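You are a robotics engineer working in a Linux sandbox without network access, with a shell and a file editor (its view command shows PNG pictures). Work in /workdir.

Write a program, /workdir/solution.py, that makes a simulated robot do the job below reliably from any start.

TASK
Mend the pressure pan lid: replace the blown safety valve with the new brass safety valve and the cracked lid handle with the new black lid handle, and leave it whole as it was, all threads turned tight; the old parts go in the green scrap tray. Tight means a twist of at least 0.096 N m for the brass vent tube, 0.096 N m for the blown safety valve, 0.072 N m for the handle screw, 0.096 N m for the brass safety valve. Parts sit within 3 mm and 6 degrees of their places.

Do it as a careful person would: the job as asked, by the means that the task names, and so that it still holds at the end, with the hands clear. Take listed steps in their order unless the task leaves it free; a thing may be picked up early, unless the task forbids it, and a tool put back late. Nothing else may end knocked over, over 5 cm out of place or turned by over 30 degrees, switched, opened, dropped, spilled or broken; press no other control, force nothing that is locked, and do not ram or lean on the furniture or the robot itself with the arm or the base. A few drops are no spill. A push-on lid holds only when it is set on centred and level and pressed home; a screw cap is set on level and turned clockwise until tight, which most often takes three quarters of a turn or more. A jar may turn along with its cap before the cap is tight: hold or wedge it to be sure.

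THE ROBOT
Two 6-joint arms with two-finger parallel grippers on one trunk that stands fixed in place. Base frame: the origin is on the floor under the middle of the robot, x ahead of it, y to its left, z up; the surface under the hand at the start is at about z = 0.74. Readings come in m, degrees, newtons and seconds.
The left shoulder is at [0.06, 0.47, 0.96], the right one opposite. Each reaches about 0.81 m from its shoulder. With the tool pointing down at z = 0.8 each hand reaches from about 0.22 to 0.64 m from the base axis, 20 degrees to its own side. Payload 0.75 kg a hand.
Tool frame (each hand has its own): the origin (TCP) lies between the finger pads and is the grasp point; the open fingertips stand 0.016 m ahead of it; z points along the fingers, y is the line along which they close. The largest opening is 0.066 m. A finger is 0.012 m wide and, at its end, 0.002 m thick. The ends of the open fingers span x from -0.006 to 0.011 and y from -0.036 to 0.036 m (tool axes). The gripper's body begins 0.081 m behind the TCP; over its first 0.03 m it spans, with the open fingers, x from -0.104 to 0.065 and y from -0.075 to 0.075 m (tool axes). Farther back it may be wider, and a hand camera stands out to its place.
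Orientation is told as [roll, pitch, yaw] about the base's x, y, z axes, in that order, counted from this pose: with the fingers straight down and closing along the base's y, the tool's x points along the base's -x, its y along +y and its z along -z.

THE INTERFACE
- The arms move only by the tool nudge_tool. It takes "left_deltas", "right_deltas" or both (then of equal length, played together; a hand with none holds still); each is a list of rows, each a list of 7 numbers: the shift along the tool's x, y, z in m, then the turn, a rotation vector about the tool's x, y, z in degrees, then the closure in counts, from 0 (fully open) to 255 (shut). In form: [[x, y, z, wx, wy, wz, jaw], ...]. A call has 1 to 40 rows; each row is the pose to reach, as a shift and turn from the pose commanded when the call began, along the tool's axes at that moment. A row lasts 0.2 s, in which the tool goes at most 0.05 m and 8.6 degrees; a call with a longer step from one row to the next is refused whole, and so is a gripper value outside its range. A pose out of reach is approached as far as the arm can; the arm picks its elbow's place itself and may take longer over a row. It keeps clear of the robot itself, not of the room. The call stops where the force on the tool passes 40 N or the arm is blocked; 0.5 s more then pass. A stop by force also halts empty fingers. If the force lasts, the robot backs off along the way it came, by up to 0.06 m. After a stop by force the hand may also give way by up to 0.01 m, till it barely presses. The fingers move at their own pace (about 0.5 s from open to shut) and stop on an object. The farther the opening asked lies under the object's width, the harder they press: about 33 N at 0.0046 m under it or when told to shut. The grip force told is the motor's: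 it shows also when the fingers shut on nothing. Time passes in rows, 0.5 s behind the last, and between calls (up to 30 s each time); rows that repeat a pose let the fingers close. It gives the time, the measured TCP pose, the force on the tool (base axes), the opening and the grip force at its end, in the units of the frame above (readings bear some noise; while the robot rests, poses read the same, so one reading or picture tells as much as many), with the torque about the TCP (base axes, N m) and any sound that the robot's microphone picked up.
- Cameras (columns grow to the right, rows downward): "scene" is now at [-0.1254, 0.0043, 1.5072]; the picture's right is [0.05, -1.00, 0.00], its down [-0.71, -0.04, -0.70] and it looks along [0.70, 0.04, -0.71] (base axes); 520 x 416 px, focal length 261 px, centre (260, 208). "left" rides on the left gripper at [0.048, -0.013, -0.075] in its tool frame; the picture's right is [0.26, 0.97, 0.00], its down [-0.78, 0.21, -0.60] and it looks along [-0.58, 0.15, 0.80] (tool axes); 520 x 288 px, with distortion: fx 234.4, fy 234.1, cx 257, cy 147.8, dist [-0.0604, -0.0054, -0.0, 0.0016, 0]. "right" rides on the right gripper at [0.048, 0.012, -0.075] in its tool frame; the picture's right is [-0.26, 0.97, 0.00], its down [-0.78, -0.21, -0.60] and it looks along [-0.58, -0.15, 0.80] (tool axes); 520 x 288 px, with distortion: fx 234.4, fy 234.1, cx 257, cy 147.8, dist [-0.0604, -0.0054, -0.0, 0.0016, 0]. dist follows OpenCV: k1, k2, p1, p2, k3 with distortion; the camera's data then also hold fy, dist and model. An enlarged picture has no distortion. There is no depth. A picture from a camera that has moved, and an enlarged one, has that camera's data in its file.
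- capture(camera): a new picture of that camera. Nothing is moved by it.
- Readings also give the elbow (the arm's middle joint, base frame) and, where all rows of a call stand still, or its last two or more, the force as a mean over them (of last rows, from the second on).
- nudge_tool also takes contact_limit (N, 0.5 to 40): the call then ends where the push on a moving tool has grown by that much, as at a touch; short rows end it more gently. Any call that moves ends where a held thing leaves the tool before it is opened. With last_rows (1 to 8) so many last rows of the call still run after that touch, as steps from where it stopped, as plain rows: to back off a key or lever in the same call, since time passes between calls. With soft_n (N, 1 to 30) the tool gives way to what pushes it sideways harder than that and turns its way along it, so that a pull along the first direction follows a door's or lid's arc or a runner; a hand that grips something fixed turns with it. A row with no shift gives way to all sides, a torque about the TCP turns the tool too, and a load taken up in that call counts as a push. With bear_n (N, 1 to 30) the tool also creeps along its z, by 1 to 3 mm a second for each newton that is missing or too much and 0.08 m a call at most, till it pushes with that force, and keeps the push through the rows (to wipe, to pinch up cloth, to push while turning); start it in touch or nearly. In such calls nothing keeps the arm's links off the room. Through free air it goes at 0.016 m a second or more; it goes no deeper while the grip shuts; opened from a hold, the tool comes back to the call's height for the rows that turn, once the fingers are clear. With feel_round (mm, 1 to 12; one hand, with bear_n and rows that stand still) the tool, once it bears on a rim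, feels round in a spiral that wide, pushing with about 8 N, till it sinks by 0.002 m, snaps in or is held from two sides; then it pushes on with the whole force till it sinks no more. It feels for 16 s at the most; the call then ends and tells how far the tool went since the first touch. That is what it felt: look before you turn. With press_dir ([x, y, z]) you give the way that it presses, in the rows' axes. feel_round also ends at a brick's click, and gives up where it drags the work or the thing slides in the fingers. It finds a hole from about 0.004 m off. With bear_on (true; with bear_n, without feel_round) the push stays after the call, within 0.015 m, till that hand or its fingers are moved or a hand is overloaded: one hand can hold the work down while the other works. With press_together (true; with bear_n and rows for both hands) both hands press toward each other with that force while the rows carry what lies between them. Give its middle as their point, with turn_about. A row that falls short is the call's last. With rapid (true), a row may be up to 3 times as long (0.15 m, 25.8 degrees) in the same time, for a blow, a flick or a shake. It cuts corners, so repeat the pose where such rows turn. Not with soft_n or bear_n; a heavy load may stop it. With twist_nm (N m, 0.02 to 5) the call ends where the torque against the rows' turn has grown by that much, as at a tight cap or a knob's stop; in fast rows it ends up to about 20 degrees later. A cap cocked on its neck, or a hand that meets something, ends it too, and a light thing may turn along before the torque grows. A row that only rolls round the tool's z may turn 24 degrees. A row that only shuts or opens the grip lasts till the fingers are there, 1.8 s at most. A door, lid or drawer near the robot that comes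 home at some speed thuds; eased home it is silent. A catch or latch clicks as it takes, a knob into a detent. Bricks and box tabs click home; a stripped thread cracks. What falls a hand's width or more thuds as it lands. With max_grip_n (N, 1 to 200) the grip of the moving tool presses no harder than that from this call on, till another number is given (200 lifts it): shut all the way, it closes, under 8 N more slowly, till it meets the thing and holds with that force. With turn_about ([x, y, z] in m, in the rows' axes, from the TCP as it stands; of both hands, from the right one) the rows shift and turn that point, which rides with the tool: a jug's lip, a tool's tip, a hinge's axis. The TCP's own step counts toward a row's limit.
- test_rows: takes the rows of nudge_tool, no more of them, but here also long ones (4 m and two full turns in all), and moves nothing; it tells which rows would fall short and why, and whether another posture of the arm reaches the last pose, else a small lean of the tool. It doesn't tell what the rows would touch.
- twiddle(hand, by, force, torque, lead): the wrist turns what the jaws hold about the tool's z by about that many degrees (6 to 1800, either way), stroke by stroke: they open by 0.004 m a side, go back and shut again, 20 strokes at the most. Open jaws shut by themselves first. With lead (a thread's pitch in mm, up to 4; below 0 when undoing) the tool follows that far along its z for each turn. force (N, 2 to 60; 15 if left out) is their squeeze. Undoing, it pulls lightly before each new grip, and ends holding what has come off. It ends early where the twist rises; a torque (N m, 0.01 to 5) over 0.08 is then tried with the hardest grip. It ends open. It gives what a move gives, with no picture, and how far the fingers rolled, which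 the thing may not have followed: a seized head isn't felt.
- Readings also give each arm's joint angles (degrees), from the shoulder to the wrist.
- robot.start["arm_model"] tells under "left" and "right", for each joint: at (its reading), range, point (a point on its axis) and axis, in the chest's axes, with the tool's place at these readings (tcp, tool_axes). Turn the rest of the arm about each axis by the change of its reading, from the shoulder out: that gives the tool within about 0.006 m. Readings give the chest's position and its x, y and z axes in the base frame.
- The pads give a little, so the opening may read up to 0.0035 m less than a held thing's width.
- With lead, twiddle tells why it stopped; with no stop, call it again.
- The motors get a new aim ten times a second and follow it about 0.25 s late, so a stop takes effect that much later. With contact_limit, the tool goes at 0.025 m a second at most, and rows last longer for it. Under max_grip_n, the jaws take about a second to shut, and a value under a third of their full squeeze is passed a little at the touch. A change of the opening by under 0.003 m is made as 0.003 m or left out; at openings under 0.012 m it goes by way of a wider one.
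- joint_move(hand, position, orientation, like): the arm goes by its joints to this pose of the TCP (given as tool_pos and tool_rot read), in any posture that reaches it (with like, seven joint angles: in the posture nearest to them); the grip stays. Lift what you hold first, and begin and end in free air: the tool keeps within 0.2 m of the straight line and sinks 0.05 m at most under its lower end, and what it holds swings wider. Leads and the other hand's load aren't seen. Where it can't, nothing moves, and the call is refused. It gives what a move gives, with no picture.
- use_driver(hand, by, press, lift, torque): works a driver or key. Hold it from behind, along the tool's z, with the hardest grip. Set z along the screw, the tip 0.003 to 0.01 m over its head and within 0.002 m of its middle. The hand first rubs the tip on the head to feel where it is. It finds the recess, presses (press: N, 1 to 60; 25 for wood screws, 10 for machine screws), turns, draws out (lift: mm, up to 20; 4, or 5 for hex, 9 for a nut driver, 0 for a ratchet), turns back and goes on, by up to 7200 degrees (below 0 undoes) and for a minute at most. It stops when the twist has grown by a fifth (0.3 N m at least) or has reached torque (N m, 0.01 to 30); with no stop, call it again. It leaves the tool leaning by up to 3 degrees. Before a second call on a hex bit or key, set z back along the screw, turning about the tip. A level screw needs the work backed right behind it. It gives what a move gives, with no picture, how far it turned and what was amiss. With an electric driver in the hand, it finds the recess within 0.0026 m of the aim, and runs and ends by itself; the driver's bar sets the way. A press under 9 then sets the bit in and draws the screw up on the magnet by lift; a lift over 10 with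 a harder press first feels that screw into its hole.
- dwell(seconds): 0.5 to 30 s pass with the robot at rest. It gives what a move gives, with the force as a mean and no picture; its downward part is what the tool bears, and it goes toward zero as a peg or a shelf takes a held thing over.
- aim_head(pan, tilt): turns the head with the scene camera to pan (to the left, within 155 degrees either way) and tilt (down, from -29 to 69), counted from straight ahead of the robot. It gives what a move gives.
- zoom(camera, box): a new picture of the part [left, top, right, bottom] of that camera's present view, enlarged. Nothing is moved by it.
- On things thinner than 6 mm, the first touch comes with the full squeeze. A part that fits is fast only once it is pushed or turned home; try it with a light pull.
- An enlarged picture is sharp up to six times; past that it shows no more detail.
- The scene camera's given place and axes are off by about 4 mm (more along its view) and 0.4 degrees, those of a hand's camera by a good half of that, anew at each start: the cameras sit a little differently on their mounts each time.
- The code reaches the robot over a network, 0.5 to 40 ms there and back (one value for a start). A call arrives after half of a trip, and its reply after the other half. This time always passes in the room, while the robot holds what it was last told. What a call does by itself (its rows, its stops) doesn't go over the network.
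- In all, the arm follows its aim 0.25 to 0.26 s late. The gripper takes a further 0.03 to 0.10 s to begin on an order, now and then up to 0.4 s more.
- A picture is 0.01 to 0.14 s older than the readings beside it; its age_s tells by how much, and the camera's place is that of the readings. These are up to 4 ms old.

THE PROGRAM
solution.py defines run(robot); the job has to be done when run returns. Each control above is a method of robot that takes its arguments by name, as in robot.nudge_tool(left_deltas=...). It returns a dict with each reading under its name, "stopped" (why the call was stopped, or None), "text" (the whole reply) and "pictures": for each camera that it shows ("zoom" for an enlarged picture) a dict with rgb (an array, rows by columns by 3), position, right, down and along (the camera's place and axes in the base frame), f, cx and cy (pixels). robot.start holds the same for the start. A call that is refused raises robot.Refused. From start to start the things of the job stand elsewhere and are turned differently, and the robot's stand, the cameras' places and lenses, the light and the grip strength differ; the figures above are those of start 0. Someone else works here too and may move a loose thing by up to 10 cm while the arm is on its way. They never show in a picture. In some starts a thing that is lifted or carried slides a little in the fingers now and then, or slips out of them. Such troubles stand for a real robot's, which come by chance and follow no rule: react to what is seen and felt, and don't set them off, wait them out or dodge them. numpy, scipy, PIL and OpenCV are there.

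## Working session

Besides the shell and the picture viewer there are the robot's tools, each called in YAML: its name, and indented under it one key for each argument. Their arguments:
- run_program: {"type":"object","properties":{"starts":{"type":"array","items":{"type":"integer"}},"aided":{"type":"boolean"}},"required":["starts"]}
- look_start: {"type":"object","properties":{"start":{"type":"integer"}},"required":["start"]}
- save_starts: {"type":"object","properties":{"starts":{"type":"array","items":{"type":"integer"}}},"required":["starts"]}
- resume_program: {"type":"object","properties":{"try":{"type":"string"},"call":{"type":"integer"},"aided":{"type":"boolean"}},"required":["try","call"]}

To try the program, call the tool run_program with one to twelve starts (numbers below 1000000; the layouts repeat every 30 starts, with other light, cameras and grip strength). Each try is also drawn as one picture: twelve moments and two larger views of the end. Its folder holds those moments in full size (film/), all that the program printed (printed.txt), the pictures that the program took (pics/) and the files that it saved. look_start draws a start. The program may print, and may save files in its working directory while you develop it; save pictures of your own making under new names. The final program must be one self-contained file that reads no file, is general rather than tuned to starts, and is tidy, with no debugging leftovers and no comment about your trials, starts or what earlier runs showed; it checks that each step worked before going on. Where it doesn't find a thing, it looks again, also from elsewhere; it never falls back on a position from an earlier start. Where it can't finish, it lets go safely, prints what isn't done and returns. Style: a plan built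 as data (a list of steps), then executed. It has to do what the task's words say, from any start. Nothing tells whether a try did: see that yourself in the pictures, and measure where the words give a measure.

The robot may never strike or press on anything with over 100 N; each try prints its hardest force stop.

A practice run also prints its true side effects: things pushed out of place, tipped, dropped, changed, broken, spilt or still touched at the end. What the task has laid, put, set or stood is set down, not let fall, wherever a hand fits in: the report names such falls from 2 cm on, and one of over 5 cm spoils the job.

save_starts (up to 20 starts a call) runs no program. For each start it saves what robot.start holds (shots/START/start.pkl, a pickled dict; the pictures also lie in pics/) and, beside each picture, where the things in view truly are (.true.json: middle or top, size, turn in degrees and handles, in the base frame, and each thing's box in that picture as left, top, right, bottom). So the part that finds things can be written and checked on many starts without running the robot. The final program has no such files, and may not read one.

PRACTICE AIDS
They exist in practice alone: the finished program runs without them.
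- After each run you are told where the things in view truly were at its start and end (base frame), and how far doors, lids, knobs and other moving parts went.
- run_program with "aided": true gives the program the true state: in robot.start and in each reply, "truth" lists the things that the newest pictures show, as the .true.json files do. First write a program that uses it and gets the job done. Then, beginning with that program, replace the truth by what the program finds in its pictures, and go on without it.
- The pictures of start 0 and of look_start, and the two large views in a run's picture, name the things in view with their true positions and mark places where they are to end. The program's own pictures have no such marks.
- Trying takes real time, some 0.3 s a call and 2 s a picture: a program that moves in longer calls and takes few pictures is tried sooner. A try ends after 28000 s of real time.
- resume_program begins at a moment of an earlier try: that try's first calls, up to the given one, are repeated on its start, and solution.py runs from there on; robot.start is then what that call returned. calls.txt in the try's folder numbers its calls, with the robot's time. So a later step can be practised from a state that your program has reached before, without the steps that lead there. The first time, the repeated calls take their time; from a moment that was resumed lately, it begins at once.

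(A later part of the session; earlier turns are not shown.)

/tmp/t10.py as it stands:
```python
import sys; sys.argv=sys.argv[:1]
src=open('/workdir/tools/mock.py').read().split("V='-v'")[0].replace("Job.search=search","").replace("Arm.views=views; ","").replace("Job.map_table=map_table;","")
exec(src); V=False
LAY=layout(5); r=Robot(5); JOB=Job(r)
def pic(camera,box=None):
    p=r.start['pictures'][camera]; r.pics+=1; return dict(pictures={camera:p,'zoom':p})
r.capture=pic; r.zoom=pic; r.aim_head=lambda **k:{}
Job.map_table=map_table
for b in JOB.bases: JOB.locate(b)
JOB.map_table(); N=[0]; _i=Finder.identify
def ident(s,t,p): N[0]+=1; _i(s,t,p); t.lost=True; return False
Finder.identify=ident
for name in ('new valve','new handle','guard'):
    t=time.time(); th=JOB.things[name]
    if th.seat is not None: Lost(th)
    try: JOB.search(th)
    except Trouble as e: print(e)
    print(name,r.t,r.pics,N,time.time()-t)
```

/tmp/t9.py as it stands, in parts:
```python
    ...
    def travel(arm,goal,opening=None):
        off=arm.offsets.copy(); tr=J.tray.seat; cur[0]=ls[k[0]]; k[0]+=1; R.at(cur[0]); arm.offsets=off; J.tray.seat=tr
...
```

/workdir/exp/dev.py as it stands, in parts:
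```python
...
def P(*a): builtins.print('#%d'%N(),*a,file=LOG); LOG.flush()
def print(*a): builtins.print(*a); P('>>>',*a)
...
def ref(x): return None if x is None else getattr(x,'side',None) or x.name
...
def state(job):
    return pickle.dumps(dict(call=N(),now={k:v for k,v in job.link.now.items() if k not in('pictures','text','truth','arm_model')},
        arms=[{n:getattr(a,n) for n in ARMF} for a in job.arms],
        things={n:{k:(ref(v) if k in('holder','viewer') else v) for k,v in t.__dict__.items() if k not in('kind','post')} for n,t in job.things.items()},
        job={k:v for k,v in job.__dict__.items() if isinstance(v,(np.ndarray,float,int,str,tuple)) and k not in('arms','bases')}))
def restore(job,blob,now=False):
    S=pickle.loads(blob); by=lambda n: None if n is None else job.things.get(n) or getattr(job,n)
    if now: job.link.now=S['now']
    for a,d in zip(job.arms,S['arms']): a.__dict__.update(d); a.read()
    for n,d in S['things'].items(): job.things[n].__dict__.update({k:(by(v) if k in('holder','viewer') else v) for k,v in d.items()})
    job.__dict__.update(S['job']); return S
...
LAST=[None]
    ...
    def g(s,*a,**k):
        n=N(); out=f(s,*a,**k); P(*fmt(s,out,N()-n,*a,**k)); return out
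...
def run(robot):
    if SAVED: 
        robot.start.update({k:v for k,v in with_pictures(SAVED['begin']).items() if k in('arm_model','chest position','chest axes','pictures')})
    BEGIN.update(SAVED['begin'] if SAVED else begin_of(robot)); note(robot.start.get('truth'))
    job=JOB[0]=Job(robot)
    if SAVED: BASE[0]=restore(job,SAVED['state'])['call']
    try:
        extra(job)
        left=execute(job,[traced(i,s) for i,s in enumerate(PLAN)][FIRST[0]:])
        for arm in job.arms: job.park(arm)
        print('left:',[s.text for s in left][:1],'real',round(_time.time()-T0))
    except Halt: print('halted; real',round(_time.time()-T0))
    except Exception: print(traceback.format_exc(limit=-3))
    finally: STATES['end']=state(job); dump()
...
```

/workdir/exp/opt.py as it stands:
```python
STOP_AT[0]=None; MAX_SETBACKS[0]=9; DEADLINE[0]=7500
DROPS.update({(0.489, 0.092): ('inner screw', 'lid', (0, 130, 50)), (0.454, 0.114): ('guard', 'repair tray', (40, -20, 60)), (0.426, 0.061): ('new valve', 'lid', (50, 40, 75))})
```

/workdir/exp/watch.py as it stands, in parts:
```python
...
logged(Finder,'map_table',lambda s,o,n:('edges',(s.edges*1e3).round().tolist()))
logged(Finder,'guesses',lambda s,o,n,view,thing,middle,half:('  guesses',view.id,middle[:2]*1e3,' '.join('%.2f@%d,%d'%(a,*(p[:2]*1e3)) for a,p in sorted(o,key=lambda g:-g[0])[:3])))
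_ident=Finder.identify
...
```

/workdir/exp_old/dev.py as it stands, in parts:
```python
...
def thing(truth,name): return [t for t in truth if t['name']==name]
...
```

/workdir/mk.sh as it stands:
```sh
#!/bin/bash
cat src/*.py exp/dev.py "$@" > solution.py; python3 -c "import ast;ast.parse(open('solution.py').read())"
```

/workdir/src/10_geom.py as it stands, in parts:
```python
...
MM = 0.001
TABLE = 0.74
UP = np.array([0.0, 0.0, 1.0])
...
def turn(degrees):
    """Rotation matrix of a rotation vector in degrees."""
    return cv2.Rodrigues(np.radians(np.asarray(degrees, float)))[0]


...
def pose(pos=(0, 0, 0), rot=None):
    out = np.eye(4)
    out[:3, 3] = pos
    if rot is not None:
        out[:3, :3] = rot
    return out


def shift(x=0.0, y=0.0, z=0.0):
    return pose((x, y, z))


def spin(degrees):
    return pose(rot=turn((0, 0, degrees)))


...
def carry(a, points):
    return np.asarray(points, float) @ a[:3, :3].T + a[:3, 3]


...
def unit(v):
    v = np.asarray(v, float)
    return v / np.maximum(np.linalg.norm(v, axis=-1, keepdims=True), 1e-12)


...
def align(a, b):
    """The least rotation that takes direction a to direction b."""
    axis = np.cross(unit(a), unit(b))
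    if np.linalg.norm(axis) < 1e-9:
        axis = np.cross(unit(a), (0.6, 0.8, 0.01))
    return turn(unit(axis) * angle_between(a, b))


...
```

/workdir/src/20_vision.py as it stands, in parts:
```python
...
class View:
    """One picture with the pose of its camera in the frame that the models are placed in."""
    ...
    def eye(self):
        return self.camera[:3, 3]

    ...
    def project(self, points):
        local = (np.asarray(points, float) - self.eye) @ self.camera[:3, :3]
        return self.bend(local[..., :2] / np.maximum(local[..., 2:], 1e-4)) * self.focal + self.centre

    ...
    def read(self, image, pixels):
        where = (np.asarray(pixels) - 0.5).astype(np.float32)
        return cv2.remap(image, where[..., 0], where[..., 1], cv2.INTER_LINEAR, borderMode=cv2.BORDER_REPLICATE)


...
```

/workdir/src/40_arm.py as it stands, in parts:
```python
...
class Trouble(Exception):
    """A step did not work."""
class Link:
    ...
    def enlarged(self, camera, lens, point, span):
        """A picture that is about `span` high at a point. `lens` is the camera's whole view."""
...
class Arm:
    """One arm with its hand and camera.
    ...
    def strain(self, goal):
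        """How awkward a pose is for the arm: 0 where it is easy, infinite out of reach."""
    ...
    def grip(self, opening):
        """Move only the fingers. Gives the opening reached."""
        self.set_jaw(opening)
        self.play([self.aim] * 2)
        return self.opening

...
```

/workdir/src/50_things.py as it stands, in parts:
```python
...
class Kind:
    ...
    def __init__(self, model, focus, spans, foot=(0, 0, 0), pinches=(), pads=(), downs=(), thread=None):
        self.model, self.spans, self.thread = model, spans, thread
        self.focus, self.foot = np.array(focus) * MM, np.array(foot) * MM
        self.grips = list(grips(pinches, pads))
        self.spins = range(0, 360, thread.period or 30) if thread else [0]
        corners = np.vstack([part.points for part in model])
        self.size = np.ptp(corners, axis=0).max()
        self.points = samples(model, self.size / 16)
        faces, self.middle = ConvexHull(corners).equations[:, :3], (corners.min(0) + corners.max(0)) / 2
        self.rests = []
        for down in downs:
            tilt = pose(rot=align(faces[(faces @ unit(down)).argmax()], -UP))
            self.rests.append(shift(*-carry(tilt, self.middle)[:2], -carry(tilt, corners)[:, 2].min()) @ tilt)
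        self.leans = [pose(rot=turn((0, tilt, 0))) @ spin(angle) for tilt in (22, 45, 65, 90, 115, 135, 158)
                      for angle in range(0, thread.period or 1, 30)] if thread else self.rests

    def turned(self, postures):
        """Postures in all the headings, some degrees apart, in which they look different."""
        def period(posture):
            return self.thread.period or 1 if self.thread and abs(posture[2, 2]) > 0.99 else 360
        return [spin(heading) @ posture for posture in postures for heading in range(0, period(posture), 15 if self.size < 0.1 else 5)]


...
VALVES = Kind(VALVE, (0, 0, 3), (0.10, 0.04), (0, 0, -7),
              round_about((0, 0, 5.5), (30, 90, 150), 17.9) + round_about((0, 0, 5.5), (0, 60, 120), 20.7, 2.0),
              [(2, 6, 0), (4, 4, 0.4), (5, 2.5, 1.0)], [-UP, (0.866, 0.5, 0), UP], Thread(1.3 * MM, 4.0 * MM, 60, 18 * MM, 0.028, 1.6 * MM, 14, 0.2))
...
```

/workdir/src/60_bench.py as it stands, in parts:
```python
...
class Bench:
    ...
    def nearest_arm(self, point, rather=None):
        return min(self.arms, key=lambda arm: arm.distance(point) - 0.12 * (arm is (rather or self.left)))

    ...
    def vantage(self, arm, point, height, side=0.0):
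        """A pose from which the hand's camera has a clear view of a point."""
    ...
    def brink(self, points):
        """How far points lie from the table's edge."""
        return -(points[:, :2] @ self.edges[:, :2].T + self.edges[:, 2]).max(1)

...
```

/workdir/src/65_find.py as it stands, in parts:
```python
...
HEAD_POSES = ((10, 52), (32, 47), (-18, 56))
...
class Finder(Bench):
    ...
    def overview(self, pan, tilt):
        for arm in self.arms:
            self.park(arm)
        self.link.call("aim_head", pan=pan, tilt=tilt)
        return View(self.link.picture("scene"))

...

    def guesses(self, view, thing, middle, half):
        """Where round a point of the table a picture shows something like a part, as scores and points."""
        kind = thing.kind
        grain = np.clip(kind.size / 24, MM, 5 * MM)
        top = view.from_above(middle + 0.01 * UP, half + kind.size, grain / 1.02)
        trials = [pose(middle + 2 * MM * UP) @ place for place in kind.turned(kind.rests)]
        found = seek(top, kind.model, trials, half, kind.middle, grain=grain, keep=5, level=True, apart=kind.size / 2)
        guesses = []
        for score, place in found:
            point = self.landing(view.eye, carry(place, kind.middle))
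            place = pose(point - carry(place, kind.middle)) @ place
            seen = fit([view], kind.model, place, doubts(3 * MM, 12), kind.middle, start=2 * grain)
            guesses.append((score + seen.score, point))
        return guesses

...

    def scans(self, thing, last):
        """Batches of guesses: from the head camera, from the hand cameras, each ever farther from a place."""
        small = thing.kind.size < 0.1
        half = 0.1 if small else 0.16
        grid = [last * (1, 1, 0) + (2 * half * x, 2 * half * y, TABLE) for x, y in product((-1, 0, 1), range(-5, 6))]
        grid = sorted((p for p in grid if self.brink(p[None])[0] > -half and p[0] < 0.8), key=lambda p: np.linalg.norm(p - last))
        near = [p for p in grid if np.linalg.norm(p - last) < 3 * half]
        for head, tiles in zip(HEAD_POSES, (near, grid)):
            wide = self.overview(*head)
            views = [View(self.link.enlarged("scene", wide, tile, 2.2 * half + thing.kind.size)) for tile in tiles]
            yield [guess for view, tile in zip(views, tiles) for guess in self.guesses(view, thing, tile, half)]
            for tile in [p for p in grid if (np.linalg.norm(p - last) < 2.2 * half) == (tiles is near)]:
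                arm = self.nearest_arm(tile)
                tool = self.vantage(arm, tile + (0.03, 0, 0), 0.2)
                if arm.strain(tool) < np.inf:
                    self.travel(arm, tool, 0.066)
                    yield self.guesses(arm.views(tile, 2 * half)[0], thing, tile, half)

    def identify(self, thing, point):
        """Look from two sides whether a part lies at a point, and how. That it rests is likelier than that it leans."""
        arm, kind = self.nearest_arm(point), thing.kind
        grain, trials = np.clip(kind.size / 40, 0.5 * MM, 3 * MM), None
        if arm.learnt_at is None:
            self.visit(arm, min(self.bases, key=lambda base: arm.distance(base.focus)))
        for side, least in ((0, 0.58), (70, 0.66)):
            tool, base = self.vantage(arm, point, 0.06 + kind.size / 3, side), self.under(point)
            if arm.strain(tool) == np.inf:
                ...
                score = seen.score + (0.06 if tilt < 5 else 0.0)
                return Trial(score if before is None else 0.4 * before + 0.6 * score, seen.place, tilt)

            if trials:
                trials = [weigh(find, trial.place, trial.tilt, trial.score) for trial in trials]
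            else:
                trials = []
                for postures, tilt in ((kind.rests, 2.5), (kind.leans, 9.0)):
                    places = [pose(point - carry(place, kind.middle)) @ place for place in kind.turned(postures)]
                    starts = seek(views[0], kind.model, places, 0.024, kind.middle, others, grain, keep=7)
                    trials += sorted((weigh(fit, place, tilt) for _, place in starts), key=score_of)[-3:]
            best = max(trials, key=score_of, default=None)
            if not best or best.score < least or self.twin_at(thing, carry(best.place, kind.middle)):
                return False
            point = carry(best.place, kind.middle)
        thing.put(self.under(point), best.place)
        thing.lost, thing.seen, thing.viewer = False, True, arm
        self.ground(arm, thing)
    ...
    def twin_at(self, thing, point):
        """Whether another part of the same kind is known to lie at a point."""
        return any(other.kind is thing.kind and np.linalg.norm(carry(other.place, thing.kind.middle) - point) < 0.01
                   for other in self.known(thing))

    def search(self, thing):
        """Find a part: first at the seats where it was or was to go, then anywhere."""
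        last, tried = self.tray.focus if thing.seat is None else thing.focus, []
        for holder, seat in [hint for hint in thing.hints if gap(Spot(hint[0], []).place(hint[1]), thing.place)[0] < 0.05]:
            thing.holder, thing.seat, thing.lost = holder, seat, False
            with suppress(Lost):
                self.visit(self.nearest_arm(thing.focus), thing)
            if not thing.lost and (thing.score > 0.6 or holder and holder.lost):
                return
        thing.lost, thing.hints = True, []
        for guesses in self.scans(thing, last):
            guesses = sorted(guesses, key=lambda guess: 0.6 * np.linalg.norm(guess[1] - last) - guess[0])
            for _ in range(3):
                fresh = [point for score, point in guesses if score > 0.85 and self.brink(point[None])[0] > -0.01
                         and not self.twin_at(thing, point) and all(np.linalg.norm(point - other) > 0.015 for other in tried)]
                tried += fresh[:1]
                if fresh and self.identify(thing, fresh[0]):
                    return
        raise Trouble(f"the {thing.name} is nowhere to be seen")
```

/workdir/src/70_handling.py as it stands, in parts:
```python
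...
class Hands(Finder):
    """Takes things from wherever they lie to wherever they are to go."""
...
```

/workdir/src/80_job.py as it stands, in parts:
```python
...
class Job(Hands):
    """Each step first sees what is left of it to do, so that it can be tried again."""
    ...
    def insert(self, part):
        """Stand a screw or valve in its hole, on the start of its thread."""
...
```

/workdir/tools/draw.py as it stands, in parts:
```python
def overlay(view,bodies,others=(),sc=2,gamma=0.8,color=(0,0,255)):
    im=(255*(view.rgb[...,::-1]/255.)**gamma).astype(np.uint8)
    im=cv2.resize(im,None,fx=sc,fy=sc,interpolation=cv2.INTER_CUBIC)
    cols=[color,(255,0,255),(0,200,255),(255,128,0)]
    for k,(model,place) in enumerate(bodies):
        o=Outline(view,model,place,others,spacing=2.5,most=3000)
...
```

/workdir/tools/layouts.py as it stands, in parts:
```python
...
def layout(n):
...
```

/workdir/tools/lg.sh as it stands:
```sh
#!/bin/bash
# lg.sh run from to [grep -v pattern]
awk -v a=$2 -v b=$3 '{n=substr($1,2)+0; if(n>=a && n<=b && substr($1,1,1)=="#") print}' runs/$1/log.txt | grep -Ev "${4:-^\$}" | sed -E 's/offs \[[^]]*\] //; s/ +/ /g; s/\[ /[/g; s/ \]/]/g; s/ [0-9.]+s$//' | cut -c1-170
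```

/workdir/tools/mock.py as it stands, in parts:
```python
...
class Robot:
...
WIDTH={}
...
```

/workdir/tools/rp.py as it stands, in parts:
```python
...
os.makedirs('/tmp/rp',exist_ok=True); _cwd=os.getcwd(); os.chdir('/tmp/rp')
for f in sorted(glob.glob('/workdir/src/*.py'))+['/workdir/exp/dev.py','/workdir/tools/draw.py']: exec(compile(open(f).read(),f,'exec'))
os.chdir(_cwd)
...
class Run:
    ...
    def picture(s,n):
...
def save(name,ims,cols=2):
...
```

```bash
cd /workdir && grep -E "SEARCH|guesses|identify|>>>" runs/028_start8/log.txt | sed -E 's/ +/ /g; s/\. / /g' | cut -c1-190 | head -24
```

```text
#27 SEARCH new valve [([464.0, 425.0, 758.0], 134)]
#40 guesses 32 [403.2 500.8] 0.60@469,424 0.60@365,441 0.58@411,487
#40 guesses 33 [403.2 700.8] 0.49@450,801 0.49@464,755 0.46@470,799
#40 guesses 34 [203.2 500.8] 0.57@293,578 0.57@284,575 0.49@148,499
#40 guesses 35 [403.2 300.8] 0.58@411,225 0.54@419,214 0.47@420,198
#40 guesses 36 [603.2 500.8] 0.66@526,563 0.60@504,595 0.56@552,581
#40 guesses 37 [203.2 300.8] 0.57@225,305 0.56@225,229 0.55@297,249
#40 guesses 38 [203.2 700.8] 0.59@225,601 0.58@225,638 0.54@225,649
#40 guesses 39 [603.2 300.8] 0.57@686,266 0.50@701,237 0.45@594,390
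#40 guesses 40 [603.2 700.8] 0.56@539,705 0.51@701,728 0.48@698,738
#42 guesses 42 [403.2 500.8] 0.77@445,439 0.70@445,582 0.65@379,588
#44 guesses 44 [403.2 700.8] 0.60@489,724 0.56@445,724 0.56@466,724
#46 guesses 46 [203.2 500.8] 0.78@241,466 0.76@241,455 0.74@241,445
#48 guesses 48 [403.2 300.8] 0.72@387,316 0.64@487,223 0.54@399,310
#50 guesses 50 [603.2 500.8] 0.20@505,416 0.20@526,417 0.20@539,418
#71 guesses 54 [403.2 500.8] 0.70@462,425 0.66@387,418 0.63@435,433
#71 guesses 55 [403.2 700.8] 0.52@463,598 0.43@466,750 0.43@466,764
#71 guesses 56 [203.2 500.8] 0.54@152,498 0.52@125,471 0.50@140,423
#71 guesses 57 [403.2 300.8] 0.71@412,225 0.65@423,231 0.62@452,394
#71 guesses 58 [603.2 500.8] 0.70@561,585 0.69@527,564 0.63@547,577
#71 guesses 59 [203.2 300.8] 0.55@227,285 0.53@227,217 0.46@227,371
#71 guesses 60 [203.2 700.8] 0.61@226,676 0.55@226,640 0.53@214,696
#71 guesses 61 [603.2 300.8] 0.56@696,263 0.54@702,238 0.53@681,264
#71 guesses 62 [603.2 700.8] 0.61@703,751 0.56@670,706 0.52@702,740
```

```bash
cd /workdir && tools/lg.sh 028_start1 76 200 'sight|sink|bear|grip|roll ' | cut -c1-135 | head -75
```

```text
#76 STEP 2 undo the outer screw t 98.8 real 168
#81 travel l 5 to [391.9 64.2 827.] miss [-0.5 1.3 -1.7 -0. 0.1 0.4]
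#83 refit l outer screw 0.76 n181 w0 moved [0.1 0.1 0.1 0. 0.6 -0.] on lid [110.1 0.1 52.1] y0 t0 TRUE 387 56 785 y-120 t0
#85 settle 1 [-0.3 0.1 0.1 0.1 0.3 -0.1]
#87 refit l outer screw 0.87 n167 w0 moved [-0.1 -0. 0.5 -0.2 -1.1 0.] on lid [109.9 0. 52.6] y0 t0 TRUE 387 56 785 y-120 t0
#87 line_up 0 [-0.1 -0.1 -6.7 0. 0.2 -0.2]
#88 plumb off 2.2 F [0.1 0.3 3.1]
#94 line_up 6 [-1. 0.8 -5. 0.3 0.4 -0.1]
#101 refit l outer screw 0.87 n171 w0 moved [-0.1 -0. 0.1 0.1 -0.5 -0.] on lid [109.8 0. 52.7] y0 t0 TRUE 387 56 785 y-120 t0
#103 plumb off -1.2 F [3.8 -3.8 -4.3]
#107 settle 4 [-1. -0.7 -0.3 0.2 -0. -0.2]
#108 line_up 1 [-0.4 -0.2 -3.5 0.3 -0.2 -0.4]
#109 plumb off 1.3 F [1.7 -1.1 2.3]
#116 line_up 7 [-1.4 1.6 -4.3 0.8 0.2 -0.]
#119 line_up 1 [0.3 0.4 -1.4 0. -0.1 -0.1]
#124 refit l outer screw 0.84 n188 w0 moved [-0.1 -0. 0.1 -0.2 -0.3 -0.] on lid [109.7 -0. 52.8] y0 t1 TRUE 387 56 785 y-120 t0
#124 engage 48 rise 0.8 wound 2159 tip [0.8 0. 55.8]
#133 wrench False along -0.1 wound 2116
#138 refit l outer screw 0.79 n153 w0 moved [-0.1 0. -0.3 -0.1 -0.7 0.] on lid [109.9 0. 52.6] y43 t0 TRUE 386 55 785 y-105 t0
#140 plumb off -1.2 F [5.8 -4.1 -4.2]
#140 settle 0 [0.7 -0.7 0.2 -0.4 0.2 -0.2]
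#147 line_up 7 [0.4 0.7 -3. -0.1 0.3 -0.1]
#152 line_up 3 [0.3 0.1 -1.5 -0.2 0.3 0.3]
#157 refit l outer screw 0.85 n173 w0 moved [0. -0.1 0.1 -0.1 -0.4 -0.] on lid [109.9 -0. 52.7] y43 t1 TRUE 386 55 785 y-105 t0
#164 line_up 7 [-0.5 -1.1 -1.8 -1. 0.6 -0.2]
#169 refit l outer screw 0.87 n175 w0 moved [-0.1 -0. 0. -0.4 -0.3 -0.] on lid [109.8 0. 52.8] y43 t1 TRUE 386 55 785 y-105 t0
#173 line_up 4 [-0.2 0.1 -1.9 -0.3 0.5 0.2]
#178 refit l outer screw 0.84 n172 w0 moved [0. -0. -0. -0.3 0.1 0.] on lid [109.8 0. 52.7] y43 t1 TRUE 386 55 785 y-105 t0
#178 engage 45 rise 0.7 wound 2116 tip [0.1 -0.7 55.7]
#187 wrench False along 0.3 wound 2074
#192 refit l outer screw 0.85 n161 w0 moved [-0.1 0. -0.1 -0.2 -0.4 -0.] on lid [109.9 0. 52.7] y85 t0 TRUE 387 55 785 y-71 t0
#199 line_up 7 [0.3 -0.5 -1.8 0.9 -0.8 0.2]
```

```bash
cd /workdir && cat > /tmp/a.py <<'E'
import sys; sys.path.insert(0,'/workdir/tools')
from rp import *
R=Run('028_start8'); true=np.array([0.464,0.425,0.758]); ims=[]
for n in (32,54,42,48):
    v=View(R.picture(n)); u=v.project(true); ims.append(cv2.resize(cv2.getRectSubPix(v.rgb,(160,120),tuple(map(float,u)))[...,::-1],None,fx=3,fy=3,interpolation=cv2.INTER_CUBIC))
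ims+=[R.picture(n)['rgb'][...,::-1] for n in (42,50)]
save('a',ims,2)
E
python3 /tmp/a.py
```

```text
(no output)
```

View /workdir/view/a.png

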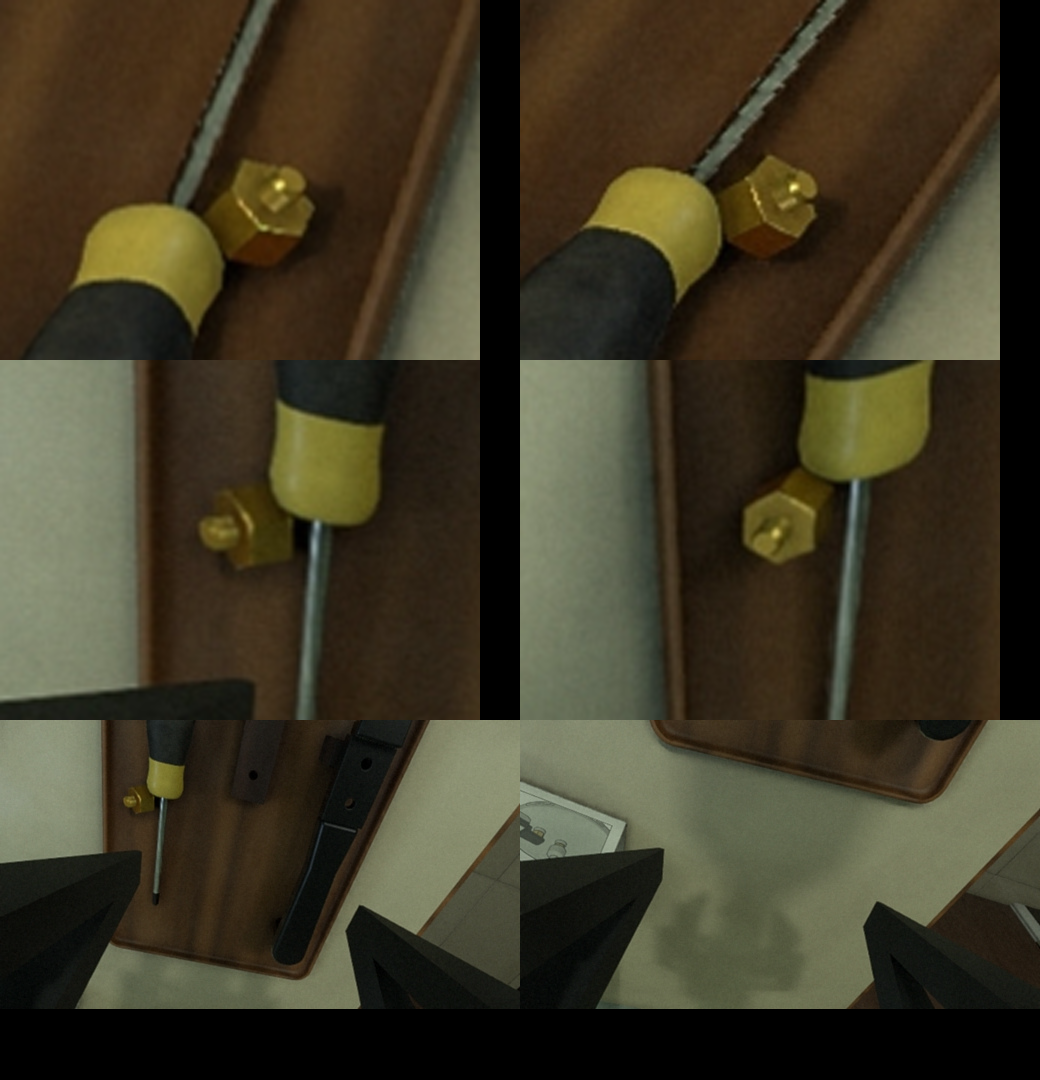

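```bash
cd /workdir && python3 - <<'E'
p='/workdir/src/65_find.py'; s=open(p).read()
s=s.replace("def guesses(self, view, thing, middle, half):","def guesses(self, view, thing, postures, middle, half):")
s=s.replace("for place in kind.turned(kind.rests)]\n        found","for place in kind.turned(postures)]\n        found")
a=s.index("    def scans"); b=s.index("    def identify")
s=s[:a]+'''    def scans(self, thing, last):
        """Batches of guesses from the head camera and the hand cameras: first round a place, then everywhere."""
        kind = thing.kind
        half, postures = (0.1, [kind.rests, kind.leans]) if kind.thread else (0.1 + kind.size / 4, [kind.rests])
        grid = [last * (1, 1, 0) + (2 * half * x, 2 * half * y, TABLE) for x, y in product((-2, -1, 0, 1, 2), range(-5, 6))]
        grid = sorted((p for p in grid if self.brink(p[None])[0] > -0.8 * half), key=lambda p: np.linalg.norm(p - last))
        near = [p for p in grid if np.linalg.norm(p - last) < 3.1 * half]
        for head, tiles, swept in zip(HEAD_POSES, (near, grid), (near, grid[len(near):])):
            wide = self.overview(*head)
            views = [View(self.link.enlarged("scene", wide, tile, 2.2 * half + kind.size)) for tile in tiles]
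            for some in postures:
                yield [guess for view, tile in zip(views, tiles) for guess in self.guesses(view, thing, some, tile, half)]
            for tile in swept:
                arm = self.nearest_arm(tile)
                tool = self.vantage(arm, tile - 0.06 * unit((tile - arm.chain.points[0]) * (1, 1, 0)), 0.2)
                if arm.strain(tool) < np.inf:
                    self.travel(arm, tool, 0.066)
                    yield self.guesses(arm.views(tile, 2.4 * half)[0], thing, sum(postures, []), tile, half)

'''+s[b:]
a=s.index("        thing.lost, thing.hints = True, []")
s=s[:a]+'''        thing.lost, thing.hints, pool = True, [], []
        for count, guesses in enumerate(self.scans(thing, last)):
            pool = sorted(pool + guesses, key=lambda guess: 0.6 * np.linalg.norm(guess[1] - last) - guess[0])
            for _ in range(3):
                pool = [(score, point) for score, point in pool if self.brink(point[None])[0] > -0.01
                        and not self.twin_at(thing, point) and all(np.linalg.norm(point - other) > 0.015 for other in tried)]
                point = next((point for score, point in pool if score > max(0.92 - 0.08 * count, 0.68)), None)
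                if point is not None:
                    tried.append(point)
                    if self.identify(thing, point):
                        return
        raise Trouble(f"the {thing.name} is nowhere to be seen")
'''
s=s.replace("[pose(middle + 2 * MM * UP) @ place for place in kind.turned(postures)]","[pose(middle + 2 * MM * UP) @ place for place in kind.turned(postures)]")
open(p,'w').write(s)
p='/workdir/src/50_things.py'; s=open(p).read()
a=s.index("        self.rests = []"); b=s.index("    def turned")
s=s[:a]+'''
        def lying(tilt):
            return shift(*-carry(tilt, self.middle)[:2], -carry(tilt, corners)[:, 2].min()) @ tilt

        self.rests = [lying(pose(rot=align(faces[(faces @ unit(down)).argmax()], -UP))) for down in downs]
        self.leans = [lying(pose(rot=turn((0, tilt, 0))) @ spin(angle)) for tilt in (22, 45, 65, 90, 115, 135, 158)
                      for angle in range(0, thread.period or 1, 30)] if thread else self.rests

'''+s[b:]
open(p,'w').write(s)
p='/workdir/exp/dev.py'; s=open(p).read()
s=s.replace("(ref(v) if k in('holder','viewer') else v) for k,v in t.__dict__","(ref(v) if k in('holder','viewer') else [(ref(h),x) for h,x in v] if k=='hints' else v) for k,v in t.__dict__")
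s=s.replace("(by(v) if k in('holder','viewer') else v) for k,v in d.items()","(by(v) if k in('holder','viewer') else [(by(h),x) for h,x in v] if k=='hints' else v) for k,v in d.items()")
s=s.replace("except Exception: print(traceback.format_exc(limit=-3))","except Exception: P(traceback.format_exc()); print('CRASH',traceback.format_exc()[-200:])")
open(p,'w').write(s)
p='/workdir/exp/watch.py'; s=open(p).read(); s=s.replace("view,thing,middle,half:","view,thing,postures,middle,half:"); open(p,'w').write(s)
E
cat > /tmp/t8.py <<'E'
import sys; sys.path.insert(0,'/workdir/tools')
from rp import *
R=Run('028_start8'); J=R.job; restore(J,R.D['states']['end']); true=np.array([0.464,0.425,0.758]); t=J.things['new valve']
for n,m in ((32,(403,500)),(35,(403,300)),(36,(603,500)),(54,(403,500))):
    t0=time.time(); G=J.guesses(View(R.picture(n)),t,t.kind.leans,np.r_[np.array(m)*MM,TABLE],0.1); print(n,['%.2f %d'%(s,np.linalg.norm(p-true)*1e3) for s,p in sorted(G,key=lambda g:-g[0])],time.time()-t0)
E
python3 /tmp/t8.py
cat > tools/mockdev.py <<'E'
"""The mock with the dev wrappers on top, through run(), to catch crashes in dev code."""
import os,sys; os.makedirs('/tmp/md',exist_ok=True); os.chdir('/tmp/md')
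src=open('/workdir/tools/mock.py').read().split("_seize=Hands.seize")[0]; exec(src)
class FV: id=0; camera=np.eye(4)
Arm.views=lambda s,point,*spans:[FV()]*len(spans)
_mz=Hands.seize
def seize(s,arm,thing,c): WIDTH[arm.side]=c.grip.width-0.0013; _mz(s,arm,thing,c)
Hands.seize=seize
_me=Job.engage
def eng(s,part,sign): WIDTH['left']=0.017 if part.kind is VALVES else 0.0077; return _me(s,part,sign)
Job.engage=eng
for f in ('dev','watch','opt'): exec(compile(open(f'/workdir/exp/{f}.py').read(),f,'exec'))
LAST[0]=(1,1,0)
_ji=Job.__init__
class Hold(list):
    def __getattr__(s,k): return getattr(s[0],k)
JOB=Hold([None])
n=int(sys.argv[1]); LAY=layout(n); run(Robot(n))
E
timeout 500 python3 tools/mockdev.py 5; tail -3 /tmp/md/log.txt; timeout 300 python3 /tmp/t10.py
```

```text
32 ['0.86 9', '0.75 169', '0.72 189', '0.70 194', '0.56 21'] 2.364483118057251
35 ['0.66 233', '0.61 246', '0.58 204', '0.48 145', '0.44 131'] 2.7361066341400146
36 ['0.72 161', '0.64 179', '0.52 174', '0.51 61', '0.51 186'] 2.2618815898895264
54 ['1.00 8', '0.90 164', '0.82 158', '0.70 188', '0.63 19'] 1.83327054977417
left: [] real 20
#587 STEP 21 slide the lid back t 0.0 real 20
#590    travel l 2 to [ 279.9  549.9 1064. ] miss [ 0. -0.  0. -0. -0. -0.]
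#590 >>> left: [] real 20
```

```bash
cd /workdir && sed -i "s/for name in ('new valve','new handle','guard'):/for name in ('new handle',):/" /tmp/t10.py && timeout 400 python3 -u /tmp/t10.py; ./mk.sh exp/watch.py exp/opt.py
```

```text
the new handle is nowhere to be seen
new handle 344.2999999999999 108 [35] 117.30830073356628
```

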